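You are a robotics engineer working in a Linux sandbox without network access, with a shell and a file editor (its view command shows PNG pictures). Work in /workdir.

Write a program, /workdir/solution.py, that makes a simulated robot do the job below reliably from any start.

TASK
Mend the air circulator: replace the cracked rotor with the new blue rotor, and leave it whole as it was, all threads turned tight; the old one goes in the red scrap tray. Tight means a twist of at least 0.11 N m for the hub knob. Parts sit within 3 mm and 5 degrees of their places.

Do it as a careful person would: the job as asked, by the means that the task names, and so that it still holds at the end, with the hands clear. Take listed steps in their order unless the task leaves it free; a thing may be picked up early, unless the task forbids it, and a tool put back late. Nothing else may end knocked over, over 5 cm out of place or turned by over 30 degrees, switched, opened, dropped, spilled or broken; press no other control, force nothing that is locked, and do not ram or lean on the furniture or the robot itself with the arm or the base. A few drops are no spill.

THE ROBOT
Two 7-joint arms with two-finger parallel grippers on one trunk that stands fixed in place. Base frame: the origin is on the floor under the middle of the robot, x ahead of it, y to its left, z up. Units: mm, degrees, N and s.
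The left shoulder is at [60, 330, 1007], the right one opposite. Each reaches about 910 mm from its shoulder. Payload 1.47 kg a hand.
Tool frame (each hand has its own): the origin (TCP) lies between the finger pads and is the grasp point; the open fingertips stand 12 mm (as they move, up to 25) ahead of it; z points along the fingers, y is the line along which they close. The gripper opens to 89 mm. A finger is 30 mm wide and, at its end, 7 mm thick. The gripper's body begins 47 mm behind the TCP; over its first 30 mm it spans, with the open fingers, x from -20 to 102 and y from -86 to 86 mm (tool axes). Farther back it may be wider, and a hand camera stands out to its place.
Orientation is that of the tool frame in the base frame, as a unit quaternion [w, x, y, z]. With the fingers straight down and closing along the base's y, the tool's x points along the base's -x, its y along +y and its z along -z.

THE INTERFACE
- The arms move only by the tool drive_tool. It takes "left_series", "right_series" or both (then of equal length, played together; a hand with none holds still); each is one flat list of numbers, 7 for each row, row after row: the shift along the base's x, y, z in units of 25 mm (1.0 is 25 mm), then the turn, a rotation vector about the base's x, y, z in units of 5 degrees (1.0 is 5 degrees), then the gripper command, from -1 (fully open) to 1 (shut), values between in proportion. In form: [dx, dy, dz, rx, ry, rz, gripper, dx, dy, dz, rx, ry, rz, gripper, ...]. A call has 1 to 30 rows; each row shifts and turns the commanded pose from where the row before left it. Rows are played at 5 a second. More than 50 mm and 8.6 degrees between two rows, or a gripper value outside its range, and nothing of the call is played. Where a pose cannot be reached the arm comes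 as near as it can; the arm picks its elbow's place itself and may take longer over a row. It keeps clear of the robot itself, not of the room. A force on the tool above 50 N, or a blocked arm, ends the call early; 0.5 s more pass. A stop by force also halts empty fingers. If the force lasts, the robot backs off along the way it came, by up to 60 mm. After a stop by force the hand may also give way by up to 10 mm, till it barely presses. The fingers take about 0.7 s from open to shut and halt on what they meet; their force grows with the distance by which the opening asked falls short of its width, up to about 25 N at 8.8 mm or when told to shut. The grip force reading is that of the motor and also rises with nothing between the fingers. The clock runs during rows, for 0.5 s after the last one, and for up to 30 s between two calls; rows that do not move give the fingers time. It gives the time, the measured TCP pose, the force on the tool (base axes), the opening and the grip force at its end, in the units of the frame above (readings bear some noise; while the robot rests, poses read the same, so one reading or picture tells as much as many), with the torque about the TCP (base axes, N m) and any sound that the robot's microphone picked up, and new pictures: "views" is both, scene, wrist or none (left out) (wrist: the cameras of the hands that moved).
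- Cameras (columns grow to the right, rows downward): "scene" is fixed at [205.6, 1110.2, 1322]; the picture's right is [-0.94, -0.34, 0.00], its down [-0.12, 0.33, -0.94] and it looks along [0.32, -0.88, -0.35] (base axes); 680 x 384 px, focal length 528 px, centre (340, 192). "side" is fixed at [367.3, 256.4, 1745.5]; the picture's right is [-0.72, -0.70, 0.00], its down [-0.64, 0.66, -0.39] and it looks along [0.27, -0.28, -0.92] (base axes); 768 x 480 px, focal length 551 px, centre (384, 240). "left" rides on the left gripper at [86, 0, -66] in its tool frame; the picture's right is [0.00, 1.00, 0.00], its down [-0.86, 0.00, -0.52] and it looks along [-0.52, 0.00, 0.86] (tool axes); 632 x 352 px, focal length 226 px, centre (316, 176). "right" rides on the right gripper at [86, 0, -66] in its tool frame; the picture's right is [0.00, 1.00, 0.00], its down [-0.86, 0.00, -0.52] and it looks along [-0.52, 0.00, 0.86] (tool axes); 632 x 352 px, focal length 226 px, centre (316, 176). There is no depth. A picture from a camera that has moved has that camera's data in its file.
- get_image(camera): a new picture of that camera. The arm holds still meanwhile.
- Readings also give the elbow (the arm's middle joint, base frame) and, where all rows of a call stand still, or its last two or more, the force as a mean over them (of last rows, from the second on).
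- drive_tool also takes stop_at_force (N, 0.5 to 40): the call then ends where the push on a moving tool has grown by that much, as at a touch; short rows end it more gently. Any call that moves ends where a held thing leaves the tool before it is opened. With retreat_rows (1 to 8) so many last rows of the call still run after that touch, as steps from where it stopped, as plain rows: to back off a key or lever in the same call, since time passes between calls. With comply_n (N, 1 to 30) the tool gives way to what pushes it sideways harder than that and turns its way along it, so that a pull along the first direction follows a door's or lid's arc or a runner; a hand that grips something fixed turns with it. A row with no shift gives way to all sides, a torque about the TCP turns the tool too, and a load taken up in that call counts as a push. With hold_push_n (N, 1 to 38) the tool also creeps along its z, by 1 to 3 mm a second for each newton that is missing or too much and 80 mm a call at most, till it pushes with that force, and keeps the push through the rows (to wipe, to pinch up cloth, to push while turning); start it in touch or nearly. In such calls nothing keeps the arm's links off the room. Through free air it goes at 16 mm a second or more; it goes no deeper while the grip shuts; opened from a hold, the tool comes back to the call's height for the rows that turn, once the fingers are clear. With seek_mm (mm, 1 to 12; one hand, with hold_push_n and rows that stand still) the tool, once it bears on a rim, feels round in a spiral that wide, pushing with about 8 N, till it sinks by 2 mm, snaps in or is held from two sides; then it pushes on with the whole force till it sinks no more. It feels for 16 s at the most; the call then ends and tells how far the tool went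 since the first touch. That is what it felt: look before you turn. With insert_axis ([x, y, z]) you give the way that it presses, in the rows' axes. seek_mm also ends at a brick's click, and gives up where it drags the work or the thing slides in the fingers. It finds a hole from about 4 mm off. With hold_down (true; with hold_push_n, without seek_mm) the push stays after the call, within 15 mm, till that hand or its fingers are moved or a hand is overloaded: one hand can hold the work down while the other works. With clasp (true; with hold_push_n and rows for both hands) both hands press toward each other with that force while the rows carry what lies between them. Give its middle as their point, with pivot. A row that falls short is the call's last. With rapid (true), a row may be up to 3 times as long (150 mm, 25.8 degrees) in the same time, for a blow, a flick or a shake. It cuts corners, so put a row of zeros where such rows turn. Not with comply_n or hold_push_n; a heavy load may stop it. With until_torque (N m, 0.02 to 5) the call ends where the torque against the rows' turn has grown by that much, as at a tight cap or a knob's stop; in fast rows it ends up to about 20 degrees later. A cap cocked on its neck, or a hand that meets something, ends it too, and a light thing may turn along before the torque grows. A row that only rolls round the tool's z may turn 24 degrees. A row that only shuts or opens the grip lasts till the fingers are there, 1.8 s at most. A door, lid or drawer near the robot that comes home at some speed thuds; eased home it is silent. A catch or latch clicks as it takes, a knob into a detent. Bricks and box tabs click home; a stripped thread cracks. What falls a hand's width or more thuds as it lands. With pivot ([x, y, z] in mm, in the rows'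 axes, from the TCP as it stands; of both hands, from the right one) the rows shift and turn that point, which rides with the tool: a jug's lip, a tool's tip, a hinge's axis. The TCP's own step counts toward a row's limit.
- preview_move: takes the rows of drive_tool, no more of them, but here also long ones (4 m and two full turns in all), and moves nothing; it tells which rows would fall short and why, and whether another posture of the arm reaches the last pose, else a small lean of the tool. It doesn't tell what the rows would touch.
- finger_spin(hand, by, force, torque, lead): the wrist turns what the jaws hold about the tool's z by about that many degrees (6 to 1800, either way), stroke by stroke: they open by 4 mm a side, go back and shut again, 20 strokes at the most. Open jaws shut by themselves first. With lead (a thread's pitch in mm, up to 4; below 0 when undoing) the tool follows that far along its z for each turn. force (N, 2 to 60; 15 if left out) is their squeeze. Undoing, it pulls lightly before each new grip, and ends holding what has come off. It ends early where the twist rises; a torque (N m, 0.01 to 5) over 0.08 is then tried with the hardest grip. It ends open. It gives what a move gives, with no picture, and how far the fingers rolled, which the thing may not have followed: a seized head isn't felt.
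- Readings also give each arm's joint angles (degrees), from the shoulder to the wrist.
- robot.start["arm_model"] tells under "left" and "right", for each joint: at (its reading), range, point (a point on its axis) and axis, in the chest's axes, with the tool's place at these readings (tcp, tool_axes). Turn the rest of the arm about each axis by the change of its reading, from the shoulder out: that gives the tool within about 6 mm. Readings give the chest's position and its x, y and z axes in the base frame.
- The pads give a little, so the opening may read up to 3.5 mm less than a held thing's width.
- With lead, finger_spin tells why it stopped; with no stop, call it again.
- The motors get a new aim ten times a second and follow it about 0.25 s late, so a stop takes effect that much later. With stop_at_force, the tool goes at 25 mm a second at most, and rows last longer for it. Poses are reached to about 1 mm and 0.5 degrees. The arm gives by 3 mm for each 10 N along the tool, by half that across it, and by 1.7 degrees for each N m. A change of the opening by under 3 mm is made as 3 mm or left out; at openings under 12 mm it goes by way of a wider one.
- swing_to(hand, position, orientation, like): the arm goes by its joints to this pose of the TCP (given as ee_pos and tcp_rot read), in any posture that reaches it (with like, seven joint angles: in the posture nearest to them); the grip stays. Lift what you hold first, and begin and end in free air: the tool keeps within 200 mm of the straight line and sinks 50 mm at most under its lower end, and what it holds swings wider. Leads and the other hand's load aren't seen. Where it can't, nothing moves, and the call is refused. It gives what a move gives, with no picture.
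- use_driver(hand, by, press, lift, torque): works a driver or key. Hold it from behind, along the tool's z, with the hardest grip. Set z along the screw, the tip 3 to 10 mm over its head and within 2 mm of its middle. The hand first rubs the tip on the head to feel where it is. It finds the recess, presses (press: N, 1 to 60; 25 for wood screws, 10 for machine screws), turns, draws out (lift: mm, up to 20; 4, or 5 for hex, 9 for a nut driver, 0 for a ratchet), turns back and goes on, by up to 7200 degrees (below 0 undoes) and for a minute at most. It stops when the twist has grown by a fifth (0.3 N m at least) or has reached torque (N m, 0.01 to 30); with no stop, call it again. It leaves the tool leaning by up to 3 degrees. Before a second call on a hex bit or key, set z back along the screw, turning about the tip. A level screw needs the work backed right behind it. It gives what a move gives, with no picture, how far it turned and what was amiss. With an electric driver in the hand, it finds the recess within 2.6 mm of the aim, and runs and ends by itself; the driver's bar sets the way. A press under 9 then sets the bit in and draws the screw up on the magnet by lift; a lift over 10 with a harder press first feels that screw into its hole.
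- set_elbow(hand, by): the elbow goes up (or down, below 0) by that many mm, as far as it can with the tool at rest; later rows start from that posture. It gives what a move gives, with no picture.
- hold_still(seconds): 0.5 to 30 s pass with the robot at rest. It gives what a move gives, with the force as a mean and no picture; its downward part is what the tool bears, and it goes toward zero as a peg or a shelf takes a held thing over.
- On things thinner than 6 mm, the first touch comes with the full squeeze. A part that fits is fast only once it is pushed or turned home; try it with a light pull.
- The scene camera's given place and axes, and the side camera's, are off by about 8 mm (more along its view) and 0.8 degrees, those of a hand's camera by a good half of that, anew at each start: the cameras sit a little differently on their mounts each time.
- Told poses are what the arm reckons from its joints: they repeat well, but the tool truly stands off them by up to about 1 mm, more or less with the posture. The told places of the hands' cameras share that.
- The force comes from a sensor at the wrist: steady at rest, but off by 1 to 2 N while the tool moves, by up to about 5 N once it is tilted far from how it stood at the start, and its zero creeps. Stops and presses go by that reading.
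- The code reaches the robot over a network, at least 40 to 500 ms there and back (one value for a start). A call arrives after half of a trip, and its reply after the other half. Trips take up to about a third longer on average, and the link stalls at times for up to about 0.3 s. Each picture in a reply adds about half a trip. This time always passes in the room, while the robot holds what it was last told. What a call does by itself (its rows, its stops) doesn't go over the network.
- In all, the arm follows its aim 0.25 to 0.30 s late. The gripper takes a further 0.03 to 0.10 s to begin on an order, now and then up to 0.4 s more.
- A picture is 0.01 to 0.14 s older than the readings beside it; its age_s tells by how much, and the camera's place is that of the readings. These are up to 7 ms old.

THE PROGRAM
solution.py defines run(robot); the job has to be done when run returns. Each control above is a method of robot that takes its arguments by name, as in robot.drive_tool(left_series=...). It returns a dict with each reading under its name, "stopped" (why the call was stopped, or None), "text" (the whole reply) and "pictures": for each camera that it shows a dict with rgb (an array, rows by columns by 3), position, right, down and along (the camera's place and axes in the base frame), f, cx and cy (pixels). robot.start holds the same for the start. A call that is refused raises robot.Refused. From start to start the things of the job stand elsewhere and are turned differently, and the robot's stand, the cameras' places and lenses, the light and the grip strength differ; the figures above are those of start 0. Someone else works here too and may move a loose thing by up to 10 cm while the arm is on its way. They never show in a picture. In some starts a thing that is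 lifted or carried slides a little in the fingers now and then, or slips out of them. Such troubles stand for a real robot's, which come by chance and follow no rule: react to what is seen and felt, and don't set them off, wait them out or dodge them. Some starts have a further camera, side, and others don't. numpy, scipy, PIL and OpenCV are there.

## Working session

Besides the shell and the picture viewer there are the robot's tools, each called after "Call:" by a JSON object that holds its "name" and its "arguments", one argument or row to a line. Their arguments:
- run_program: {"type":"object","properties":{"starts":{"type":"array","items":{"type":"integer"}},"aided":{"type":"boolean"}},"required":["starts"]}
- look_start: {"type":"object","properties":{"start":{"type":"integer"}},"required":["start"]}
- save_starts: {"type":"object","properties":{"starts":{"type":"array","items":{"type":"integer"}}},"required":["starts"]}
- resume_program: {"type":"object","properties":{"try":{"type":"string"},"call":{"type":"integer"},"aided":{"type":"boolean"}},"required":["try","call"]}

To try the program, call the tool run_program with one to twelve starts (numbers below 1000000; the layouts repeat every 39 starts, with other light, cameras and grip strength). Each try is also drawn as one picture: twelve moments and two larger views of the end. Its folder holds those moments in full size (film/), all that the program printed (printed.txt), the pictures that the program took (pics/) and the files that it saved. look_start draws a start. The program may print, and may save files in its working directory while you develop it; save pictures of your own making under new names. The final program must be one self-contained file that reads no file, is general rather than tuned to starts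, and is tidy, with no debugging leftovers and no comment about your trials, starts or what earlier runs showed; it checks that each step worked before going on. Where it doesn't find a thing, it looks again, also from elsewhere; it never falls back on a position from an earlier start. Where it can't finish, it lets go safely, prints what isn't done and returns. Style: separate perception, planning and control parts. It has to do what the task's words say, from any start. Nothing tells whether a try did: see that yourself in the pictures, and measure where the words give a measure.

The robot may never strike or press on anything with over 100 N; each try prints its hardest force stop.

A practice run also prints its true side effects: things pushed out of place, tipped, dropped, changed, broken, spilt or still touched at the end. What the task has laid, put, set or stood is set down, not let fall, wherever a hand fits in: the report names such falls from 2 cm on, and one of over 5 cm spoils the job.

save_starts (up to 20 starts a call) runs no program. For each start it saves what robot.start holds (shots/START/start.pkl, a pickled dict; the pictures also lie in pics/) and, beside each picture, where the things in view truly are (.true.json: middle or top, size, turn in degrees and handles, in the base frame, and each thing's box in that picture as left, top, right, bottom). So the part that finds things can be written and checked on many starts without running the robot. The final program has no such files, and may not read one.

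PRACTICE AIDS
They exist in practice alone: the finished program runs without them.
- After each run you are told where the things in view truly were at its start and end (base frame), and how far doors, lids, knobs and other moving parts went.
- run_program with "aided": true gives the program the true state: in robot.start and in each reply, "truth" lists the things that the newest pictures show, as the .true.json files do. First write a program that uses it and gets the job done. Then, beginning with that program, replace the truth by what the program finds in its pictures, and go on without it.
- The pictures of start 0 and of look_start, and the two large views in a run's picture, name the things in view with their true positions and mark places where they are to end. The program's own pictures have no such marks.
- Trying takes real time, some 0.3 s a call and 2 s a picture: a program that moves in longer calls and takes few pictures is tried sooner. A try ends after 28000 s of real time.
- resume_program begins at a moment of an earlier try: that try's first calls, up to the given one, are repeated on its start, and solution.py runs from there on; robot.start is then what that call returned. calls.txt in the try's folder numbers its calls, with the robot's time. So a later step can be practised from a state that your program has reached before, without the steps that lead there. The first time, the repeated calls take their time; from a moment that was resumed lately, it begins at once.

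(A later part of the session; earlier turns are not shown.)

Call:
{"name": "run_program", "arguments": {
  "starts": [40,46,47,48,49,52,53,55,56,58,59,60],
  "aided": true
}}

```text
start 40: the program ran to its end; ended at 1030 s after 299 calls; force stops 0; side effects: none; picture: runs/030_start40/film.png
truly, at the start (base frame, mm): circulator motor middle [629.0, -258.0, 807.0], turned -53.0 degrees; new blue rotor middle [563.0, 79.0, 757.0], turned -91.0 degrees; wire guard middle [629.0, -258.0, 878.0], turned -53.0 degrees; hub knob middle [618.0, -266.0, 873.0], turned -53.0 degrees; guard peg middle [701.0, -203.0, 858.0], turned -53.0 degrees; guard peg middle [522.0, -226.0, 858.0], turned -53.0 degrees; guard peg middle [631.0, -369.0, 858.0], turned -53.0 degrees; cracked rotor middle [618.0, -266.0, 847.0], turned -53.0 degrees; scrap top [717.0, 241.0, 746.0], turned -91.0 degrees; blue job board middle [643.0, -94.0, 743.0], turned -91.0 degrees
truly, at the end (base frame, mm): circulator motor middle [631.0, -258.0, 807.0], turned -54.0 degrees; new blue rotor middle [620.0, -266.0, 847.0], turned -143.0 degrees; wire guard middle [631.0, -258.0, 878.0], turned -54.0 degrees; hub knob middle [620.0, -267.0, 873.0], turned -45.0 degrees; guard peg middle [704.0, -205.0, 858.0], turned -67.0 degrees; guard peg middle [525.0, -225.0, 858.0], turned -52.0 degrees; guard peg middle [631.0, -370.0, 858.0], turned -54.0 degrees; cracked rotor middle [718.0, 240.0, 761.0], turned 22.0 degrees; scrap top [717.0, 241.0, 746.0], turned -91.0 degrees
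The circulator is mended.

start 46: the program ran to its end; ended at 1015 s after 296 calls; force stops 0; side effects: none; picture: runs/030_start46/film.png
truly, at the start (base frame, mm): circulator motor middle [370.0, -202.0, 807.0], turned -133.0 degrees; new blue rotor middle [266.0, 163.0, 757.0], turned 1.0 degrees; wire guard middle [370.0, -202.0, 878.0], turned -133.0 degrees; hub knob middle [360.0, -193.0, 873.0], turned -133.0 degrees; guard peg middle [436.0, -264.0, 858.0], turned -133.0 degrees; guard peg middle [383.0, -91.0, 858.0], turned -133.0 degrees; guard peg middle [260.0, -223.0, 858.0], turned -133.0 degrees; cracked rotor middle [360.0, -193.0, 847.0], turned -133.0 degrees; scrap top [454.0, 298.0, 746.0], turned -90.0 degrees; circulator leaflet middle [672.0, -130.0, 863.0], turned -87.0 degrees; blue job board middle [381.0, -36.0, 743.0], turned -90.0 degrees
truly, at the end (base frame, mm): circulator motor middle [370.0, -199.0, 807.0], turned -135.0 degrees; new blue rotor middle [360.0, -189.0, 847.0], turned -45.0 degrees; wire guard middle [370.0, -199.0, 878.0], turned -135.0 degrees; hub knob middle [360.0, -189.0, 873.0], turned 45.0 degrees; guard peg middle [433.0, -262.0, 858.0], turned -139.0 degrees; guard peg middle [386.0, -89.0, 858.0], turned -138.0 degrees; guard peg middle [259.0, -216.0, 858.0], turned -122.0 degrees; cracked rotor middle [455.0, 297.0, 761.0], turned -74.0 degrees; scrap top [454.0, 298.0, 746.0], turned -90.0 degrees; red scrap tray middle [454.0, 298.0, 758.0], turned -90.0 degrees
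The circulator is mended.

start 47: the program ran to its end; ended at 811 s after 296 calls; force stops 0; side effects: none; picture: runs/030_start47/film.png
truly, at the start (base frame, mm): circulator motor middle [705.0, -54.0, 807.0], turned -111.0 degrees; new blue rotor middle [618.0, 162.0, 757.0], turned -90.0 degrees; wire guard middle [705.0, -54.0, 878.0], turned -111.0 degrees; hub knob middle [692.0, -49.0, 873.0], turned -111.0 degrees; guard peg middle [790.0, -87.0, 858.0], turned -111.0 degrees; guard peg middle [676.0, 54.0, 858.0], turned -111.0 degrees; guard peg middle [612.0, -115.0, 858.0], turned -111.0 degrees; cracked rotor middle [692.0, -49.0, 847.0], turned -111.0 degrees; scrap top [770.0, 325.0, 746.0], turned -90.0 degrees
truly, at the end (base frame, mm): circulator motor middle [705.0, -54.0, 807.0], turned -111.0 degrees; new blue rotor middle [618.0, 162.0, 757.0], turned -90.0 degrees; wire guard middle [709.0, -193.0, 821.0], turned -121.0 degrees; hub knob middle [692.0, -49.0, 873.0], turned -111.0 degrees; guard peg middle [565.0, -259.0, 760.0], turned -171.0 degrees; guard peg middle [564.0, -160.0, 760.0], turned -97.0 degrees; guard peg middle [565.0, -209.0, 760.0], turned -131.0 degrees; cracked rotor middle [692.0, -49.0, 847.0], turned -111.0 degrees; scrap top [770.0, 325.0, 746.0], turned -90.0 degrees
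take off the guard: the right hand lost what it held
take off the guard: the guard is nowhere to be seen
take off the guard: the guard is nowhere to be seen
take off the guard: the guard is nowhere to be seen
take off the guard: the guard is nowhere to be seen
take off the guard: the guard is nowhere to be seen
take off the guard: the guard is nowhere to be seen
take off the guard: the guard is nowhere to be seen
Not done: take off the guard; unscrew the knob; take off the old rotor; fit the new rotor; screw the knob tight; fit the guard; press the pegs home; put the old rotor in the scrap tray

start 48: the program ran to its end; ended at 979 s after 316 calls; force stops 0; side effects: none; picture: runs/030_start48/film.png
truly, at the start (base frame, mm): circulator motor middle [581.0, -177.0, 807.0], turned -107.0 degrees; new blue rotor middle [509.0, 76.0, 757.0], turned -88.0 degrees; wire guard middle [581.0, -177.0, 878.0], turned -107.0 degrees; hub knob middle [568.0, -173.0, 873.0], turned -107.0 degrees; guard peg middle [667.0, -204.0, 858.0], turned -107.0 degrees; guard peg middle [545.0, -71.0, 858.0], turned -107.0 degrees; guard peg middle [492.0, -244.0, 858.0], turned -107.0 degrees; cracked rotor middle [568.0, -173.0, 847.0], turned -107.0 degrees; scrap top [709.0, 240.0, 746.0], turned -91.0 degrees
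truly, at the end (base frame, mm): circulator motor middle [584.0, -177.0, 807.0], turned -107.0 degrees; new blue rotor middle [571.0, -172.0, 847.0], turned -108.0 degrees; wire guard middle [584.0, -177.0, 878.0], turned -107.0 degrees; hub knob middle [571.0, -173.0, 873.0], turned -109.0 degrees; guard peg middle [670.0, -204.0, 858.0], turned -110.0 degrees; guard peg middle [497.0, -242.0, 760.0], turned 54.0 degrees; guard peg middle [494.0, -243.0, 858.0], turned -93.0 degrees; cracked rotor middle [710.0, 239.0, 761.0], turned -18.0 degrees; scrap top [709.0, 240.0, 746.0], turned -91.0 degrees
press the pegs home: the second peg does not come free
press the pegs home: the second peg does not come free
press the pegs home: the second peg does not come free
press the pegs home: the second peg does not come free
press the pegs home: the second peg does not come free
press the pegs home: the second peg does not come free
press the pegs home: the second peg does not come free
press the pegs home: the second peg does not come free
Not done: press the pegs home; put the old rotor in the scrap tray

start 49: the program ran to its end; ended at 952 s after 271 calls; force stops 0; side effects: none; picture: runs/030_start49/film.png
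truly, at the start (base frame, mm): circulator motor middle [657.0, -258.0, 807.0], turned -84.0 degrees; new blue rotor middle [500.0, 169.0, 757.0], turned 28.0 degrees; wire guard middle [657.0, -258.0, 878.0], turned -84.0 degrees; hub knob middle [643.0, -260.0, 873.0], turned -84.0 degrees; guard peg middle [747.0, -249.0, 858.0], turned -84.0 degrees; guard peg middle [582.0, -175.0, 858.0], turned -84.0 degrees; guard peg middle [601.0, -355.0, 858.0], turned -84.0 degrees; cracked rotor middle [643.0, -260.0, 847.0], turned -84.0 degrees; scrap top [708.0, 255.0, 746.0], turned -89.0 degrees; blue job board middle [642.0, -81.0, 743.0], turned -89.0 degrees
truly, at the end (base frame, mm): circulator motor middle [654.0, -259.0, 807.0], turned -84.0 degrees; new blue rotor middle [640.0, -261.0, 847.0], turned 6.0 degrees; wire guard middle [654.0, -259.0, 878.0], turned -84.0 degrees; hub knob middle [640.0, -261.0, 873.0], turned 104.0 degrees; guard peg middle [744.0, -251.0, 858.0], turned -64.0 degrees; guard peg middle [579.0, -176.0, 858.0], turned 99.0 degrees; guard peg middle [597.0, -356.0, 859.0], turned -92.0 degrees; cracked rotor middle [709.0, 255.0, 761.0], turned -18.0 degrees; scrap top [708.0, 255.0, 746.0], turned -89.0 degrees
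The circulator is mended.

start 52: the program ran to its end; ended at 1038 s after 298 calls; force stops 0; side effects: none; picture: runs/030_start52/film.png
truly, at the start (base frame, mm): circulator motor middle [613.0, -233.0, 807.0], turned -77.0 degrees; new blue rotor middle [501.0, 183.0, 757.0], turned 66.0 degrees; wire guard middle [613.0, -233.0, 878.0], turned -77.0 degrees; hub knob middle [599.0, -236.0, 873.0], turned -77.0 degrees; guard peg middle [700.0, -212.0, 858.0], turned -77.0 degrees; guard peg middle [528.0, -161.0, 858.0], turned -77.0 degrees; guard peg middle [569.0, -336.0, 858.0], turned -77.0 degrees; cracked rotor middle [599.0, -236.0, 847.0], turned -77.0 degrees; scrap top [703.0, 297.0, 746.0], turned -90.0 degrees; blue job board middle [632.0, -37.0, 743.0], turned -90.0 degrees
truly, at the end (base frame, mm): circulator motor middle [612.0, -236.0, 807.0], turned -78.0 degrees; new blue rotor middle [599.0, -239.0, 847.0], turned 12.0 degrees; wire guard middle [612.0, -236.0, 878.0], turned -78.0 degrees; hub knob middle [598.0, -239.0, 873.0], turned -81.0 degrees; guard peg middle [700.0, -217.0, 858.0], turned 93.0 degrees; guard peg middle [528.0, -162.0, 858.0], turned -63.0 degrees; guard peg middle [567.0, -338.0, 858.0], turned -69.0 degrees; cracked rotor middle [704.0, 299.0, 761.0], turned -32.0 degrees; scrap top [703.0, 298.0, 746.0], turned -90.0 degrees
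The circulator is mended.

start 53: the program ran to its end; ended at 865 s after 252 calls; force stops 0; side effects: none; picture: runs/030_start53/film.png
truly, at the start (base frame, mm): circulator motor middle [591.0, -115.0, 807.0], turned -95.0 degrees; new blue rotor middle [466.0, 221.0, 757.0], turned 110.0 degrees; wire guard middle [591.0, -115.0, 878.0], turned -95.0 degrees; hub knob middle [577.0, -113.0, 873.0], turned -95.0 degrees; guard peg middle [681.0, -123.0, 858.0], turned -95.0 degrees; guard peg middle [534.0, -19.0, 858.0], turned -95.0 degrees; guard peg middle [517.0, -198.0, 858.0], turned -95.0 degrees; cracked rotor middle [577.0, -113.0, 847.0], turned -95.0 degrees; scrap top [665.0, 293.0, 746.0], turned -91.0 degrees; blue job board middle [587.0, -41.0, 743.0], turned -91.0 degrees; red scrap tray middle [665.0, 293.0, 758.0], turned -91.0 degrees
truly, at the end (base frame, mm): circulator motor middle [591.0, -115.0, 807.0], turned -96.0 degrees; new blue rotor middle [577.0, -113.0, 847.0], turned 84.0 degrees; wire guard middle [591.0, -115.0, 878.0], turned -96.0 degrees; hub knob middle [577.0, -114.0, 873.0], turned -105.0 degrees; guard peg middle [680.0, -124.0, 858.0], turned -106.0 degrees; guard peg middle [535.0, -18.0, 859.0], turned -100.0 degrees; guard peg middle [516.0, -198.0, 858.0], turned -90.0 degrees; cracked rotor middle [664.0, 293.0, 761.0], turned 10.0 degrees; scrap top [665.0, 293.0, 746.0], turned -91.0 degrees
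The circulator is mended.

start 55: the program ran to its end; ended at 147 s after 67 calls; force stops 0; side effects: none; picture: runs/030_start55/film.png
truly, at the start (base frame, mm): circulator motor middle [593.0, -49.0, 807.0], turned -60.0 degrees; new blue rotor middle [507.0, 194.0, 757.0], turned -91.0 degrees; wire guard middle [593.0, -49.0, 878.0], turned -60.0 degrees; hub knob middle [581.0, -56.0, 873.0], turned -60.0 degrees; guard peg middle [671.0, -4.0, 858.0], turned -60.0 degrees; guard peg middle [491.0, -5.0, 858.0], turned -60.0 degrees; guard peg middle [581.0, -160.0, 858.0], turned -60.0 degrees; cracked rotor middle [581.0, -56.0, 847.0], turned -60.0 degrees; scrap top [661.0, 355.0, 746.0], turned -91.0 degrees; blue job board middle [587.0, 21.0, 743.0], turned -91.0 degrees; red scrap tray middle [661.0, 355.0, 758.0], turned -91.0 degrees
truly, at the end (base frame, mm): circulator motor middle [593.0, -49.0, 807.0], turned -59.0 degrees; new blue rotor middle [507.0, 194.0, 757.0], turned -91.0 degrees; wire guard middle [593.0, -49.0, 878.0], turned -59.0 degrees; hub knob middle [581.0, -56.0, 873.0], turned -59.0 degrees; guard peg middle [449.0, -227.0, 760.0], turned -90.0 degrees; guard peg middle [449.0, -128.0, 760.0], turned -143.0 degrees; guard peg middle [449.0, -177.0, 760.0], turned 45.0 degrees; cracked rotor middle [581.0, -56.0, 847.0], turned -59.0 degrees; scrap top [661.0, 355.0, 746.0], turned -91.0 degrees
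take off the guard: there is no room for the guard
take off the guard: there is no room for the guard
take off the guard: there is no room for the guard
take off the guard: there is no room for the guard
take off the guard: there is no room for the guard
take off the guard: there is no room for the guard
take off the guard: there is no room for the guard
take off the guard: there is no room for the guard
Not done: take off the guard; unscrew the knob; take off the old rotor; fit the new rotor; screw the knob tight; fit the guard; press the pegs home; put the old rotor in the scrap tray

start 56: the program ran to its end; ended at 902 s after 269 calls; force stops 0; side effects: none; picture: runs/030_start56/film.png
truly, at the start (base frame, mm): circulator motor middle [664.0, -140.0, 807.0], turned -139.0 degrees; new blue rotor middle [618.0, 112.0, 757.0], turned -90.0 degrees; wire guard middle [664.0, -140.0, 878.0], turned -139.0 degrees; hub knob middle [654.0, -130.0, 873.0], turned -139.0 degrees; guard peg middle [723.0, -208.0, 858.0], turned -139.0 degrees; guard peg middle [688.0, -32.0, 858.0], turned -139.0 degrees; guard peg middle [552.0, -150.0, 858.0], turned -139.0 degrees; cracked rotor middle [654.0, -130.0, 847.0], turned -139.0 degrees; scrap top [770.0, 275.0, 746.0], turned -90.0 degrees; blue job board middle [700.0, -60.0, 743.0], turned -90.0 degrees; red scrap tray middle [770.0, 275.0, 758.0], turned -90.0 degrees
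truly, at the end (base frame, mm): circulator motor middle [663.0, -141.0, 807.0], turned -139.0 degrees; new blue rotor middle [654.0, -130.0, 847.0], turned -139.0 degrees; wire guard middle [663.0, -140.0, 878.0], turned -138.0 degrees; hub knob middle [653.0, -130.0, 873.0], turned -149.0 degrees; guard peg middle [722.0, -208.0, 858.0], turned -142.0 degrees; guard peg middle [687.0, -31.0, 858.0], turned -147.0 degrees; guard peg middle [552.0, -150.0, 858.0], turned -130.0 degrees; cracked rotor middle [770.0, 275.0, 761.0], turned -139.0 degrees; scrap top [770.0, 275.0, 746.0], turned -90.0 degrees
fit the guard: the guard does not sit down on the motor
The circulator is mended.

start 58: the program ran to its end; ended at 849 s after 252 calls; force stops 0; side effects: none; picture: runs/030_start58/film.png
truly, at the start (base frame, mm): circulator motor middle [586.0, -71.0, 807.0], turned -93.0 degrees; new blue rotor middle [553.0, 127.0, 757.0], turned -91.0 degrees; wire guard middle [586.0, -71.0, 878.0], turned -93.0 degrees; hub knob middle [572.0, -71.0, 873.0], turned -93.0 degrees; guard peg middle [676.0, -75.0, 858.0], turned -93.0 degrees; guard peg middle [525.0, 22.0, 858.0], turned -93.0 degrees; guard peg middle [516.0, -158.0, 858.0], turned -93.0 degrees; cracked rotor middle [572.0, -71.0, 847.0], turned -93.0 degrees; scrap top [707.0, 288.0, 746.0], turned -91.0 degrees; blue job board middle [633.0, -46.0, 743.0], turned -91.0 degrees; red scrap tray middle [707.0, 288.0, 758.0], turned -91.0 degrees
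truly, at the end (base frame, mm): circulator motor middle [588.0, -75.0, 807.0], turned -96.0 degrees; new blue rotor middle [575.0, -73.0, 847.0], turned -96.0 degrees; wire guard middle [589.0, -75.0, 878.0], turned -96.0 degrees; hub knob middle [574.0, -74.0, 873.0], turned -125.0 degrees; guard peg middle [678.0, -84.0, 858.0], turned -103.0 degrees; guard peg middle [531.0, 21.0, 858.0], turned -95.0 degrees; guard peg middle [514.0, -158.0, 858.0], turned -94.0 degrees; cracked rotor middle [708.0, 288.0, 761.0], turned -47.0 degrees; scrap top [707.0, 288.0, 746.0], turned -91.0 degrees
The circulator is mended.

start 59: the program ran to its end; ended at 872 s after 292 calls; force stops 0; side effects: none; picture: runs/030_start59/film.png
truly, at the start (base frame, mm): circulator motor middle [501.0, -210.0, 807.0], turned -87.0 degrees; new blue rotor middle [414.0, 128.0, 757.0], turned -90.0 degrees; wire guard middle [501.0, -210.0, 878.0], turned -87.0 degrees; hub knob middle [487.0, -210.0, 873.0], turned -87.0 degrees; guard peg middle [591.0, -205.0, 858.0], turned -87.0 degrees; guard peg middle [431.0, -123.0, 858.0], turned -87.0 degrees; guard peg middle [440.0, -303.0, 858.0], turned -87.0 degrees; cracked rotor middle [487.0, -210.0, 847.0], turned -87.0 degrees; scrap top [566.0, 291.0, 746.0], turned -90.0 degrees; blue job board middle [496.0, -44.0, 743.0], turned -90.0 degrees; red scrap tray middle [566.0, 291.0, 758.0], turned -90.0 degrees
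truly, at the end (base frame, mm): circulator motor middle [501.0, -209.0, 807.0], turned -87.0 degrees; new blue rotor middle [414.0, 128.0, 757.0], turned -90.0 degrees; wire guard middle [501.0, -209.0, 878.0], turned -87.0 degrees; hub knob middle [487.0, -210.0, 873.0], turned -87.0 degrees; guard peg middle [360.0, -294.0, 760.0], turned 141.0 degrees; guard peg middle [361.0, -193.0, 760.0], turned -84.0 degrees; guard peg middle [362.0, -244.0, 760.0], turned 161.0 degrees; cracked rotor middle [488.0, -210.0, 847.0], turned -87.0 degrees; scrap top [566.0, 291.0, 746.0], turned -90.0 degrees; red scrap tray middle [566.0, 291.0, 758.0], turned -90.0 degrees
take off the guard: the right hand lost what it held
take off the guard: the guard is nowhere to be seen
take off the guard: the guard is nowhere to be seen
take off the guard: the guard is nowhere to be seen
take off the guard: the guard is nowhere to be seen
take off the guard: the guard is nowhere to be seen
take off the guard: the guard is nowhere to be seen
take off the guard: the guard is nowhere to be seen
Not done: take off the guard; unscrew the knob; take off the old rotor; fit the new rotor; screw the knob tight; fit the guard; press the pegs home; put the old rotor in the scrap tray

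start 60: the program ran to its end; ended at 963 s after 328 calls; force stops 0; side effects: none; picture: runs/030_start60/film.png
truly, at the start (base frame, mm): circulator motor middle [712.0, -155.0, 807.0], turned -94.0 degrees; new blue rotor middle [549.0, 80.0, 757.0], turned -165.0 degrees; wire guard middle [712.0, -155.0, 878.0], turned -94.0 degrees; hub knob middle [698.0, -154.0, 873.0], turned -94.0 degrees; guard peg middle [802.0, -160.0, 858.0], turned -94.0 degrees; guard peg middle [652.0, -61.0, 858.0], turned -94.0 degrees; guard peg middle [641.0, -241.0, 858.0], turned -94.0 degrees; cracked rotor middle [698.0, -154.0, 847.0], turned -94.0 degrees; scrap top [751.0, 236.0, 746.0], turned -89.0 degrees
truly, at the end (base frame, mm): circulator motor middle [712.0, -155.0, 807.0], turned -94.0 degrees; new blue rotor middle [549.0, 81.0, 757.0], turned -165.0 degrees; wire guard middle [722.0, -407.0, 770.0], turned -94.0 degrees; hub knob middle [573.0, -55.0, 753.0], turned 30.0 degrees; guard peg middle [552.0, -252.0, 760.0], turned -164.0 degrees; guard peg middle [554.0, -302.0, 760.0], turned -36.0 degrees; guard peg middle [554.0, -352.0, 760.0], turned -145.0 degrees; cracked rotor middle [698.0, -154.0, 847.0], turned -91.0 degrees; scrap top [751.0, 236.0, 746.0], turned -89.0 degrees
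take off the old rotor: the right hand lost what it held
take off the old rotor: the old rotor is nowhere to be seen
take off the old rotor: the old rotor is nowhere to be seen
take off the old rotor: the old rotor is nowhere to be seen
take off the old rotor: the old rotor is nowhere to be seen
take off the old rotor: the old rotor is nowhere to be seen
take off the old rotor: the old rotor is nowhere to be seen
take off the old rotor: the old rotor is nowhere to be seen
Not done: take off the old rotor; fit the new rotor; screw the knob tight; fit the guard; press the pegs home; put the old rotor in the scrap tray
```

```bash
cd /workdir/runs; for s in 47 59 60; do echo == $s; grep -B5 -A3 -m1 '!!!!!' 030_start$s/log.txt | cut -c1-330; done; echo == 48; grep -B12 -A10 -m1 '!!!!!' 030_start48/log.txt | cut -c1-250;  echo == 56; grep -B10 -A14 -m1 '!!!!!' 030_start56/log.txt | cut -c1-280
```

```text
== 47
 186.2 r drive<grasp<take<take_for {'stop_at_force': 5} [691.0, -48.2, 920.8] [39.0, 14.0] F [-0.0, 0.0, -0.0] w 61.6 
 187.8 r drive<shut<grasp<take  [691.4, -48.4, 921.3] [39.0, 14.0] F [1.0, -2.0, 0.0] w 45.6 
 190.4 r drive<lift<take<take_for {'stop_at_force': 16} [690.9, -48.3, 962.1] [39.0, 14.0] F [-0.0, -0.0, -1.0] w 45.6 
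 191.6 r drive<back_out<travel<arrive  [691.2, -48.2, 991.9] [39.0, 14.0] F [-0.0, -0.0, -2.0] w 45.2 
 193.9 r drive<move<travel<arrive  [698.3, -252.6, 976.4] [39.0, 14.0] F [-0.0, -0.0, 0.0] w 0.0 ['stopped in row 7 (right hand): the held thing left the tool']
 193.9 !!!!! the right hand lost what it held
 195.6 r drive<open<recover<attempt  [698.1, -252.6, 976.4] [39.0, 14.0] F [0.0, -0.0, -0.0] w 30.0 
 198.2 r drive<move<travel<lookouts  [641.5, -258.5, 902.9] [7.0, 28.0] F [-0.0, -0.0, -0.0] w 88.7 
 198.2 LOOK 15 lookouts<search<attempt
== 59
 194.7    fit fan see<grasp 0.49/197 moved [-0.8, 0.6, -0.1] 0.1 err [-0.8, -0.2, -0.5] yaw -0.3 tilt 0.0/0
 197.2 r drive<move<grasp<take  [487.2, -209.6, 935.8] [63.0, -0.0] F [-0.0, 0.0, 0.0] w 61.6 
 199.3 r drive<grasp<take<take_for {'stop_at_force': 5} [486.4, -210.3, 917.7] [63.0, -0.0] F [-0.0, -0.0, 0.0] w 61.6 
 201.1 r drive<shut<grasp<take  [486.6, -210.2, 917.9] [63.0, -0.0] F [-0.0, -0.0, 2.0] w 45.6 
 203.1 r drive<lift<take<take_for {'stop_at_force': 16} [486.7, -209.9, 944.4] [63.0, 0.0] F [-0.0, 0.0, 0.0] w 14.4 ['stopped in row 6 (right hand): the held thing left the tool']
 203.1 !!!!! the right hand lost what it held
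 205.2 r drive<open<recover<attempt  [486.7, -209.9, 944.5] [63.0, 0.0] F [-0.0, 0.0, -0.0] w 30.0 
 206.8 r drive<back_out<recover<attempt  [485.8, -210.2, 989.8] [63.0, 0.0] F [-0.0, 0.0, 0.0] w 30.0 
 209.9 r drive<move<travel<lookouts  [425.9, -226.9, 1002.5] [16.0, 28.0] F [-0.0, -0.0, 1.0] w 88.8 
== 60
 399.8    fit old rotor fit_near<see 0.51/238 moved [-0.0, 0.4, -0.4] 0.3 err [-0.7, 0.3, -0.9] yaw 0.2 tilt 0.0/0
 401.2 r drive<move<grasp<take  [697.4, -153.9, 894.7] [15.0, 14.0] F [-0.0, -0.0, 0.0] w 58.4 
 402.7 r drive<grasp<take<take_for {'stop_at_force': 5} [697.4, -153.7, 878.0] [15.0, 14.0] F [-0.0, -0.0, 0.0] w 58.4 
 404.4 r drive<shut<grasp<take  [697.4, -153.7, 878.9] [15.0, 14.0] F [-0.0, 0.0, 0.0] w 41.2 
 406.6 r drive<lift<take<take_for {'stop_at_force': 16} [697.2, -154.0, 921.5] [15.0, 14.0] F [-0.0, 0.0, 0.0] w 11.5 ['stopped in row 9 (right hand): the held thing left the tool']
 406.6 !!!!! the right hand lost what it held
 407.9 r drive<open<recover<attempt  [697.1, -154.0, 921.2] [15.0, 14.0] F [-0.0, -0.0, 0.0] w 29.9 
 409.3 r drive<back_out<recover<attempt  [696.7, -152.4, 957.5] [15.0, 14.0] F [-0.0, -0.0, -0.0] w 29.9 
 410.9 r drive<move<travel<lookouts  [641.8, -169.1, 902.5] [15.0, 28.0] F [-0.0, -0.0, -0.0] w 88.8 
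== 48
 816.0 r drive<move<let_go<fit_peg  [493.5, -243.0, 906.6] [37.0, -11.0] F [0.0, 0.0, 0.0] w 30.4 
 817.3 r drive<move<let_go<fit_peg  [495.3, -241.6, 909.0] [37.0, -11.0] F [-0.0, 0.0, 0.0] w 30.4 
 820.1 r drive<back_out<travel<grasp  [496.4, -241.4, 966.6] [37.0, -10.0] F [-0.0, -0.0, -0.0] w 30.4 
 826.1 r drive<move<travel<grasp  [482.5, -293.2, 836.5] [255.0, -42.0] F [0.0, -0.0, 0.0] w 30.4 
 829.2 r drive<grasp<take<take_peg {'stop_at_force': 8} [495.3, -250.0, 801.6] [255.0, -42.0] F [0.0, -0.0, 0.0] w 30.4 
 829.2 LOOK 41 grasp<take<take_peg
 829.2    fit peg fit_near<see 0.82/42 moved [0.2, 1.3, 0.2] 2.9 err [1.8, 5.1, -2.2] tilt 0.0/0
 830.7 r drive<move<grasp<take  [495.1, -250.2, 801.6] [255.0, -42.0] F [0.0, -0.0, 0.0] w 30.4 
 832.6 r drive<grasp<take<take_peg {'stop_at_force': 5} [494.9, -249.0, 781.7] [255.0, -42.0] F [0.0, -0.0, 0.0] w 30.4 
 833.9 r drive<shut<grasp<take  [494.3, -248.8, 782.0] [255.0, -42.0] F [-2.0, 0.0, 1.0] w 20.6 
 835.2 r drive<lift<take<take_peg {'stop_at_force': 16} [494.3, -248.6, 782.1] [255.0, -42.0] F [-0.0, -0.0, 0.0] w 20.6 ['stopped in row 3 (right hand): TOUCH']
 836.1 r drive<lower<lift<take {'stop_at_force': 4.0} [494.2, -248.9, 782.0] [255.0, -42.0] F [-2.0, -1.0, 0.0] w 20.6 
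 836.1 !!!!! the second peg does not come free
 837.4 r drive<open<recover<attempt  [494.8, -248.6, 781.9] [255.0, -42.0] F [0.0, -0.0, 0.0] w 32.5 
 840.5 r drive<back_out<recover<attempt  [484.5, -293.2, 963.6] [255.0, -42.0] F [1.0, -0.0, 0.0] w 32.5 
 844.3 r drive<move<travel<grasp  [484.5, -293.2, 838.1] [255.0, -42.0] F [0.0, -0.0, 0.0] w 32.5 
 847.4 r drive<grasp<take<take_peg {'stop_at_force': 8} [496.7, -249.4, 803.7] [255.0, -42.0] F [-0.0, -0.0, 1.0] w 32.5 
 847.4 LOOK 42 grasp<take<take_peg
 847.4    fit peg fit_near<see 0.64/32 moved [0.4, 1.9, 0.1] 2.7 err [2.0, 5.7, -2.3] tilt 0.0/0
 848.9 r drive<move<grasp<take  [496.6, -249.7, 803.7] [255.0, -42.0] F [0.0, -0.0, 0.0] w 32.5 
 850.8 r drive<grasp<take<take_peg {'stop_at_force': 5} [496.6, -249.5, 782.4] [255.0, -42.0] F [0.0, -0.0, 1.0] w 32.5 
 852.3 r drive<shut<grasp<take  [494.6, -248.8, 782.0] [255.0, -42.0] F [-3.0, 0.0, 2.0] w 20.6 
 853.6 r drive<lift<take<take_peg {'stop_at_force': 16} [494.6, -248.8, 782.1] [255.0, -42.0] F [-5.0, -1.0, 1.0] w 20.6 ['stopped in row 3 (right hand): TOUCH']
== 56
 698.4 r drive<shut<grasp<take  [713.8, -363.0, 812.3] [12.0, 8.0] F [-1.0, -0.0, -0.0] w 45.5 
 699.9 r drive<lift<take<take_for {'stop_at_force': 16} [714.2, -364.4, 830.1] [12.0, 8.0] F [-1.0, -1.0, -1.0] w 45.5 
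 702.2 r drive<back_out<travel<arrive  [715.7, -365.1, 972.2] [12.0, 8.0] F [-1.0, -1.0, -1.0] w 45.5 
 704.9 r drive<move<travel<arrive  [652.2, -130.3, 992.1] [11.0, 8.0] F [-1.0, -0.0, -2.0] w 45.1 
 704.9 LOOK 35 see_held<line_up<fit_guard
 704.9    fit guard fit_held<see_held 0.28/106 moved [1.9, 2.2, -2.5] 2.1 err [0.8, 1.4, 1.0] yaw -1.4 tilt 1.1/0
 706.4 r drive<move<hover<line_up  [652.2, -130.0, 961.4] [11.0, 8.0] F [-1.0, -1.0, -1.0] w 45.1 
 707.6 r drive<move<insert<fit_guard  [651.7, -129.7, 928.9] [11.0, 8.0] F [-1.0, -1.0, -1.0] w 45.1 
 709.1 r drive<insert<fit_guard<st {'stop_at_force': 4} [652.2, -129.7, 927.6] [11.0, 8.0] F [-1.0, -0.0, 0.0] w 45.1 ['stopped in row 4 (right hand): TOUCH']
 726.3 r drive<press<insert<fit_guard {'hold_push_n': 8.0, 'seek_mm': 4} [652.9, -131.1, 924.4] [14.0, 8.0] F [-1.0, -0.0, 7.0] w 45.1 ['the right tool went since the first touch: [0.1, -1.8, -3.3]']
 726.3 !!!!! the guard does not sit down on the motor
 727.7 r drive<back_out<recover<attempt  [651.7, -130.1, 988.6] [13.0, 8.0] F [-1.0, -1.0, -2.0] w 45.1 
 729.2 r drive<move<travel<arrive  [652.1, -130.5, 988.8] [11.0, 7.0] F [-1.0, -1.0, -1.0] w 45.1 
 730.4 r drive<move<travel<arrive  [651.9, -129.6, 991.3] [11.0, 8.0] F [-1.0, -0.0, -1.0] w 45.1 
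 730.4 LOOK 36 see_held<line_up<fit_guard
 730.4    fit guard fit_held<see_held 0.43/163 moved [-0.5, 0.3, -0.3] 2.2 err [-0.5, 0.8, -0.6] yaw -1.2 tilt 0.5/0
 732.0 r drive<move<hover<line_up  [651.8, -129.5, 962.5] [8.0, 9.0] F [-1.0, -1.0, -1.0] w 45.1 
 733.2 r drive<move<insert<fit_guard  [651.7, -129.3, 929.1] [8.0, 9.0] F [-1.0, -0.0, -1.0] w 45.1 
 734.4 r drive<move<insert<fit_guard  [652.3, -130.5, 930.7] [9.0, 8.0] F [-1.0, -0.0, -1.0] w 45.1 
 735.7 r drive<move<insert<fit_guard  [652.6, -129.5, 929.6] [9.0, 8.0] F [-1.0, -0.0, -1.0] w 45.1 
 737.6 r drive<insert<fit_guard<st {'stop_at_force': 4} [652.5, -129.8, 921.5] [8.0, 8.0] F [-1.0, -0.0, -2.0] w 45.1 ['stopped in row 7 (right hand): TOUCH']
 739.9 r drive<press<press_home<insert {'hold_push_n': 8.0, 'comply_n': 2} [652.8, -129.9, 919.6] [9.0, 9.0] F [-3.0, -0.0, 7.0] w 45.1 
 741.9 r drive<open<let_go<fit_guard  [652.8, -129.8, 919.6] [9.0, 9.0] F [-1.0, -1.0, 0.0] w 61.4 
 743.1 r drive<move<let_go<fit_guard  [651.9, -130.3, 938.9] [9.0, 8.0] F [-1.0, -1.0, 0.0] w 61.4 
 744.4 r drive<move<let_go<fit_guard  [653.1, -129.1, 946.1] [9.0, 9.0] F [-1.0, -1.0, -0.0] w 61.4 
```

```bash
cd /workdir/runs; echo == 55; grep -v "drive<" 030_start55/log.txt | head -30 | cut -c1-220; for s in 40 46 49 52 53 56 58; do echo == $s; grep "start_knob" 030_start$s/log.txt | grep -E "insert|press|tug" | cut -c1-230 | tail -n +2; done
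```

```text
== 55
   0.0 ===== find the things
   4.0 r swing<survey<find_things<st  [429.9, -250.4, 1130.0] [-0.0, 35.0] F [-0.0, 0.0, -0.0] w 88.8 
   4.0 LOOK 0 survey<find_things<st
   7.5 l swing<survey<find_things<st  [379.9, 380.5, 1130.3] [0.0, 35.0] F [-0.0, 0.0, 0.0] w 88.8 
   7.5 LOOK 1 survey<find_things<st
   9.5 r swing<survey<find_things<st  [430.3, -49.2, 1130.2] [0.0, 35.0] F [-0.0, -0.0, 0.0] w 88.8 
   9.5 LOOK 2 survey<find_things<st
   9.5    fit board survey<find_things 0.74/148 moved [-3.1, 5.8, -7.5] 0.6 
   9.5    fit fan fit_any<find_fan 0.30/83 moved [-3.2, -0.3, 0.8] 1.6 err [-4.0, 6.5, -16.7] yaw 0.4 tilt 0.0/0
  21.1 LOOK 3 views_round<calibrate_at_fan<survey
  24.8 LOOK 4 views_round<calibrate_at_fan<survey
  28.4 LOOK 5 views_round<calibrate_at_fan<survey
  36.1 LOOK 6 views_round<calibrate_at_fan<survey
  39.7 LOOK 7 views_round<calibrate_at_fan<survey
  39.7 CAL [-1.77, 0.23, 5.84, 0.08, 0.31, -0.53] [[580.0, -56.2, 741.6], [447.9, -177.1, 740.9]] [0.66, 0.64, 0.65, 0.68, 0.63, 0.57, 0.99, 0.71, 0.91, 1.0, 0.94, 0.93]
  39.7    fit board calibrate_at_fan<survey 0.47/74 moved [7.3, -3.4, -1.2] 0.3 
  39.7    fit new rotor fit_any<find_loose 0.83/156 moved [2.7, -1.4, -0.2] 0.7 err [-0.3, 0.3, -0.5] yaw 0.3 tilt 0.0/0
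  39.7    fit tray fit_any<find_loose 0.46/63 moved [-1.7, 5.4, -0.8] 0.8 
  39.7 ===== take out the pegs
  53.3 LOOK 8 grasp<take<take_peg
  53.3    fit fan see<grasp 0.61/76 moved [0.1, 0.4, 0.1] 0.1 err [-0.8, 0.2, -0.3] yaw 0.2 tilt 0.0/0
  66.3 LOOK 9 see_held<stand_in_socket<take_out_pegs
  66.3    fit peg fit_held<see_held 0.38/17 moved [0.2, 0.3, 0.0] 0.0 err [-0.7, 0.8, -0.8] tilt 0.2/0
  66.3    fit socket stand_in_socket<take_out_pegs 0.90/26 moved [0.5, 0.9, -0.0] 0.5 
  84.6 LOOK 10 grasp<take<take_peg
  84.6    fit fan see<grasp 0.68/84 moved [-0.3, 0.3, 0.2] 0.2 err [-1.0, 0.5, -0.1] yaw 0.0 tilt 0.0/0
  98.3 LOOK 11 see_held<stand_in_socket<take_out_pegs
  98.3    fit peg fit_held<see_held 0.20/9 moved [0.3, 0.0, -0.0] 0.0 err [-0.7, -0.1, 0.3] tilt 0.3/1
  98.3    fit socket stand_in_socket<take_out_pegs 0.80/24 moved [0.7, 0.7, -0.0] 1.2 
 115.2 LOOK 12 grasp<take<take_peg
== 40
 555.0 r drive<insert<start_knob<screw_knob {'stop_at_force': 4} [620.8, -265.6, 900.6] [0.0, -0.0] F [0.0, 0.0, 0.0] w 26.9 ['stopped in row 6 (right hand): TOUCH']
 559.0 r drive<press<start_knob<screw_knob {'hold_push_n': 4, 'comply_n': 2} [619.8, -266.4, 900.4] [250.0, -1.0] F [-2.0, 0.0, 4.0] w 26.9 
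 561.2 r drive<tug<start_knob<screw_knob {'stop_at_force': 3} [619.8, -266.4, 900.5] [250.0, -1.0] F [0.0, 0.0, -0.0] w 26.9 ['stopped in row 5 (right hand): TOUCH']
== 46
 551.0 r drive<insert<start_knob<screw_knob {'stop_at_force': 4} [360.4, -192.9, 897.9] [30.0, -0.0] F [-0.0, 0.0, 1.0] w 26.8 ['stopped in row 6 (right hand): TOUCH']
 555.1 r drive<press<start_knob<screw_knob {'hold_push_n': 4, 'comply_n': 2} [360.5, -192.9, 897.5] [-80.0, -0.0] F [-1.0, 0.0, 4.0] w 26.8 
 556.8 r drive<tug<start_knob<screw_knob {'stop_at_force': 3} [360.5, -192.9, 897.5] [-80.0, -0.0] F [-0.0, 0.0, 0.0] w 26.8 ['stopped in row 5 (right hand): TOUCH']
== 49
 500.4 r drive<insert<start_knob<screw_knob {'stop_at_force': 4} [642.3, -259.3, 901.9] [0.0, 0.0] F [-1.0, -2.0, -0.0] w 26.8 ['stopped in row 5 (right hand): TOUCH']
 518.0 r drive<press<insert<start_knob {'hold_push_n': 8.0, 'seek_mm': 4} [640.4, -259.9, 900.4] [-0.0, 1.0] F [11.0, 2.0, 6.0] w 26.8 ['the right tool went since the first touch: [-1.7, -0.4, 0.2]']
 522.0 r drive<press<start_knob<screw_knob {'hold_push_n': 4, 'comply_n': 2} [642.4, -259.2, 899.6] [250.0, -0.0] F [2.0, 1.0, 4.0] w 26.8 
 523.5 r drive<tug<start_knob<screw_knob {'stop_at_force': 3} [642.5, -259.1, 899.6] [250.0, 0.0] F [2.0, 0.0, 0.0] w 26.8 ['stopped in row 3 (right hand): TOUCH']
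== 52
 531.2 r drive<insert<start_knob<screw_knob {'stop_at_force': 4} [597.4, -236.2, 899.0] [14.0, -0.0] F [1.0, 1.0, 1.0] w 28.0 ['stopped in row 6 (right hand): TOUCH']
 535.4 r drive<press<start_knob<screw_knob {'hold_push_n': 4, 'comply_n': 2} [597.7, -236.1, 898.7] [264.0, -0.0] F [3.0, 2.0, 4.0] w 28.0 
 537.1 r drive<tug<start_knob<screw_knob {'stop_at_force': 3} [597.7, -236.1, 898.7] [264.0, -0.0] F [2.0, 1.0, 1.0] w 28.0 ['stopped in row 4 (right hand): TOUCH']
== 53
 516.7 r drive<insert<start_knob<screw_knob {'stop_at_force': 4} [575.9, -114.2, 897.7] [31.0, -0.0] F [0.0, -0.0, -0.0] w 27.2 ['stopped in row 6 (right hand): TOUCH']
 520.5 r drive<press<start_knob<screw_knob {'hold_push_n': 4, 'comply_n': 2} [576.3, -113.3, 897.5] [-79.0, 0.0] F [-0.0, -1.0, 4.0] w 26.7 
 521.7 r drive<tug<start_knob<screw_knob {'stop_at_force': 3} [576.3, -113.3, 897.5] [-79.0, -0.0] F [4.0, 1.0, -1.0] w 26.7 ['stopped in row 2 (right hand): TOUCH']
== 56
 520.9 r drive<insert<start_knob<screw_knob {'stop_at_force': 4} [654.3, -129.6, 899.2] [15.0, -0.0] F [-0.0, -0.0, 0.0] w 27.4 ['stopped in row 6 (right hand): TOUCH']
 524.8 r drive<press<start_knob<screw_knob {'hold_push_n': 4, 'comply_n': 2} [654.3, -129.6, 898.7] [266.0, -0.0] F [0.0, 0.0, 4.0] w 27.4 
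 526.2 r drive<tug<start_knob<screw_knob {'stop_at_force': 3} [654.3, -129.5, 898.7] [266.0, -0.0] F [0.0, 0.0, 1.0] w 27.4 ['stopped in row 4 (right hand): TOUCH']
== 58
 521.1 r drive<insert<start_knob<screw_knob {'stop_at_force': 4} [573.0, -69.6, 900.7] [30.0, 0.0] F [-0.0, -0.0, 0.0] w 27.6 ['stopped in row 6 (right hand): TOUCH']
 524.9 r drive<press<start_knob<screw_knob {'hold_push_n': 4, 'comply_n': 2} [572.6, -71.3, 897.9] [-80.0, -0.0] F [-2.0, -2.0, 5.0] w 27.3 
 526.7 r drive<tug<start_knob<screw_knob {'stop_at_force': 3} [572.7, -71.4, 897.9] [-80.0, -0.0] F [-0.0, -0.0, -0.0] w 27.3 ['stopped in row 5 (right hand): TOUCH']
```

```bash
cd /workdir/runs; for d in 028_* 030_*; do echo $d $(grep -m1 " CAL " $d/log.txt | cut -c12-110) " pegw" $(grep "shut<grasp<take " $d/log.txt | grep -o "w [0-9.]*" | cut -d' ' -f2 | awk '$1<23' | tr '\n' ' '); done; grep -h "stand_in_socket" 030_start48/log.txt | cut -c1-220 | head -30
```

```text
028_start40 [-1.39, 2.56, 3.06, -0.08, -0.02, 0.06] [[619.4, -265.5, 743.5], [506.9, -291.2, 743.9]] [0.37, 0.4  pegw 18.9 18.9 18.9
028_start41 [5.95, -2.25, -6.83, -0.27, 0.18, 0.15] [[651.5, -146.6, 742.0], [565.5, -259.7, 741.7]] [0.74, 0.6  pegw 18.8 18.8 18.8 18.8 18.8 18.8
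028_start42 [-1.55, -4.11, -3.16, -0.11, 0.02, -0.16] [[642.9, -183.8, 741.7], [563.7, -309.9, 741.5]] [0.66, 0  pegw 18.9 18.9 18.9 19.2 18.9 18.9
028_start43 [-3.08, -4.89, 7.7, 0.28, -0.07, -0.08] [[591.6, -164.5, 742.0], [503.2, -279.7, 740.7]] [0.61, 0.6  pegw 18.8 18.8 18.8 18.8 18.8 18.8
028_start44 [-0.52, 0.95, 3.97, -0.34, 0.18, 0.08] [[650.6, -178.7, 741.7], [552.4, -314.3, 741.6]] [0.42, 0.48  pegw 18.8 18.8 18.8 19.2 19.2 18.8
028_start46 [-1.72, 4.81, -6.89, -0.02, -0.21, -0.34] [[358.8, -192.1, 742.8], [243.5, -235.0, 742.3]] [0.54, 0  pegw 18.7 18.7 18.7 18.7 18.7 18.7 18.4
028_start48 [8.16, -0.29, -11.68, 0.35, -0.16, 0.43] [[567.9, -172.8, 741.5], [494.9, -291.9, 740.7]] [0.67, 0.  pegw 18.9 18.9 18.9
028_start49 [0.07, 0.15, -0.23, 0.53, -0.2, -0.03] [[643.0, -258.5, 743.1], [508.8, -281.2, 742.3]] [0.64, 0.57  pegw 18.8 19.2 18.8
028_start50 [1.03, -3.44, 2.16, 0.33, 0.06, -0.24] [[572.7, -115.4, 741.6], [496.8, -282.5, 741.0]] [0.48, 0.51  pegw 18.8 18.8 18.8 18.8 18.8 19.1
028_start51 [2.52, -1.2, 4.02, 0.29, -0.33, -0.07] [[543.0, -98.6, 741.7], [447.7, -213.8, 740.8]] [0.72, 0.66,  pegw 18.7 18.7 18.7 18.7 18.7 18.7
028_start52 [-3.25, -4.35, -6.17, 0.17, 0.16, -0.1] [[599.0, -236.2, 741.9], [495.5, -235.8, 741.2]] [0.65, 0.6  pegw 18.8 19.3 18.8 18.8 18.8
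028_start63 [0.38, -1.43, 0.81, 0.02, 0.14, 0.11] [[585.7, -112.0, 740.4], [493.8, -206.4, 740.1]] [0.42, 0.45,  pegw 18.8 19.2 18.8 19.2 18.4 18.8 18.8
030_start40 [-1.14, 2.62, 3.05, -0.07, -0.1, 0.12] [[619.4, -265.7, 743.5], [506.8, -291.3, 743.6]] [0.39, 0.44  pegw 18.9 18.9 18.9 19.1 18.9 18.9
030_start46 [-1.52, 4.21, -5.82, -0.06, -0.26, -0.32] [[358.9, -192.1, 741.5], [243.6, -234.8, 741.0]] [0.56, 0  pegw 18.7 18.7 18.7 18.7 19.3 18.7 18.7
030_start47 [1.42, 3.2, 0.02, -0.27, 0.4, -0.24] [[692.5, -48.1, 742.6], [565.0, -208.9, 741.4]] [0.77, 0.65, 0  pegw 18.8 19.2 18.8
030_start48 [7.37, -0.54, -10.39, 0.41, 0.1, -0.25] [[568.1, -172.8, 740.0], [496.6, -293.0, 739.2]] [0.69, 0.5  pegw 18.9 18.9 18.9 19.2 18.9 20.6 20.6 20.6 20.6 20.6 20.6 20.6 20.6
030_start49 [-0.01, -0.11, -0.15, 0.49, -0.16, -0.1] [[643.0, -258.6, 743.0], [508.8, -281.5, 741.9]] [0.69, 0.  pegw 19.2 18.8 18.8 19.2 18.8 18.8
030_start52 [-3.29, -4.47, -6.13, 0.16, 0.2, -0.21] [[599.0, -236.2, 742.0], [495.6, -236.0, 741.3]] [0.74, 0.6  pegw 18.8 18.8 18.8 18.8 18.8 18.8 18.8
030_start53 [-5.24, 1.7, -4.02, 0.4, 0.03, 0.43] [[576.0, -114.2, 741.4], [445.4, -238.8, 740.0]] [0.77, 0.67,  pegw 19.2 18.8 18.8 18.8 18.8 19.2
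030_start55 [-1.77, 0.23, 5.84, 0.08, 0.31, -0.53] [[580.0, -56.2, 741.6], [447.9, -177.1, 740.9]] [0.66, 0.64,  pegw 18.9 18.9 18.9
030_start56 [-0.45, 0.9, 0.2, -0.16, -0.17, -0.3] [[654.2, -129.3, 742.3], [564.9, -259.5, 742.1]] [0.73, 0.61,  pegw 18.9 18.9 18.9 19.2 18.9 18.9
030_start58 [2.69, -3.84, -9.53, -0.12, 0.16, -0.34] [[573.1, -69.6, 741.4], [496.6, -243.5, 740.7]] [0.64, 0.5  pegw 18.7 18.7 18.7 18.7 18.7 18.7
030_start59 [-1.42, -1.16, -2.05, -0.05, 0.17, -0.2] [[487.2, -209.6, 741.6], [360.7, -243.0, 741.2]] [0.65, 0.  pegw 18.9 18.9 19.2
030_start60 [3.02, 0.64, -6.3, -0.68, 0.08, -0.45] [[698.4, -153.2, 741.5], [553.3, -302.3, 741.5]] [0.68, 0.62  pegw 19.1 18.9 18.9
  78.5 LOOK 9 see_held<stand_in_socket<take_out_pegs
  78.5    fit socket stand_in_socket<take_out_pegs 0.53/19 moved [1.7, 4.9, 0.0] 0.1 
  80.3 r drive<move<hover<stand_in_socket  [495.1, -248.6, 802.8] [255.0, -42.0] F [0.0, -0.0, 0.0] w 18.9 
  81.6 r drive<move<insert<stand_in_socket  [495.3, -249.0, 801.9] [255.0, -42.0] F [0.0, -0.0, 0.0] w 18.9 
  83.0 r drive<insert<stand_in_socket<take_out_pegs {'stop_at_force': 4} [495.3, -249.0, 799.1] [255.0, -42.0] F [0.0, -1.0, 1.0] w 18.9 ['stopped in row 4 (right hand): TOUCH']
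  91.4 r drive<press<insert<stand_in_socket {'hold_push_n': 8.0, 'seek_mm': 4} [493.7, -255.3, 784.6] [255.0, -43.0] F [0.0, 0.0, 2.0] w 18.9 ['the right tool went since the first touch: [-1.8, -6.2, -14.0]', 'stopped in
  95.6 r drive<open<let_go<stand_in_socket  [493.7, -255.2, 784.5] [255.0, -43.0] F [0.0, -0.0, 0.0] w 30.4 
  96.8 r drive<move<let_go<stand_in_socket  [493.1, -255.4, 806.9] [255.0, -43.0] F [0.0, -0.0, 0.0] w 30.4 
  98.1 r drive<move<let_go<stand_in_socket  [494.2, -254.8, 810.1] [255.0, -43.0] F [0.0, -1.0, 0.0] w 30.4 
 123.3 LOOK 11 see_held<stand_in_socket<take_out_pegs
 123.3    fit socket stand_in_socket<take_out_pegs 0.95/39 moved [-0.3, 2.8, -0.1] 4.8 
 124.9 r drive<move<hover<stand_in_socket  [498.0, -293.5, 805.1] [-75.0, -17.0] F [0.0, 0.0, 0.0] w 18.9 
 126.2 r drive<move<insert<stand_in_socket  [498.0, -293.7, 804.5] [-75.0, -17.0] F [0.0, -0.0, 0.0] w 18.9 
 128.0 r drive<insert<stand_in_socket<take_out_pegs {'stop_at_force': 4} [498.0, -293.8, 797.8] [-75.0, -17.0] F [-0.0, -0.0, 0.0] w 18.9 ['stopped in row 6 (right hand): TOUCH']
 131.7 r drive<press<insert<stand_in_socket {'hold_push_n': 8.0, 'seek_mm': 4} [496.4, -294.6, 785.0] [-75.0, -17.0] F [0.0, -1.0, 2.0] w 18.9 ['the right tool went since the first touch: [-1.6, -0.6, -12.7]', 'stopped i
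 133.0 r drive<open<let_go<stand_in_socket  [496.4, -294.5, 785.0] [-75.0, -17.0] F [0.0, -0.0, 1.0] w 30.4 
 134.3 r drive<move<let_go<stand_in_socket  [496.7, -295.0, 810.4] [-75.0, -17.0] F [0.0, -0.0, 0.0] w 30.4 
 154.5 LOOK 13 see_held<stand_in_socket<take_out_pegs
 154.5    fit socket stand_in_socket<take_out_pegs 0.95/36 moved [-1.7, 1.5, 0.1] 2.4 
 156.2 r drive<move<hover<stand_in_socket  [494.0, -341.6, 804.3] [0.0, -0.0] F [0.0, -0.0, -0.0] w 18.9 
 157.5 r drive<move<insert<stand_in_socket  [494.8, -341.3, 803.2] [0.0, -0.0] F [0.0, -0.0, 0.0] w 18.9 
 160.6 r drive<insert<stand_in_socket<take_out_pegs {'stop_at_force': 4} [495.1, -341.2, 784.9] [0.0, -0.0] F [0.0, -0.0, 1.0] w 18.9 ['stopped in row 12 (right hand): TOUCH']
 161.9 r drive<open<let_go<stand_in_socket  [495.1, -341.2, 784.8] [0.0, -0.0] F [0.0, -0.0, 0.0] w 30.4 
 163.2 r drive<move<let_go<stand_in_socket  [495.0, -341.4, 810.7] [0.0, -0.0] F [0.0, -0.0, -0.0] w 30.8 
```

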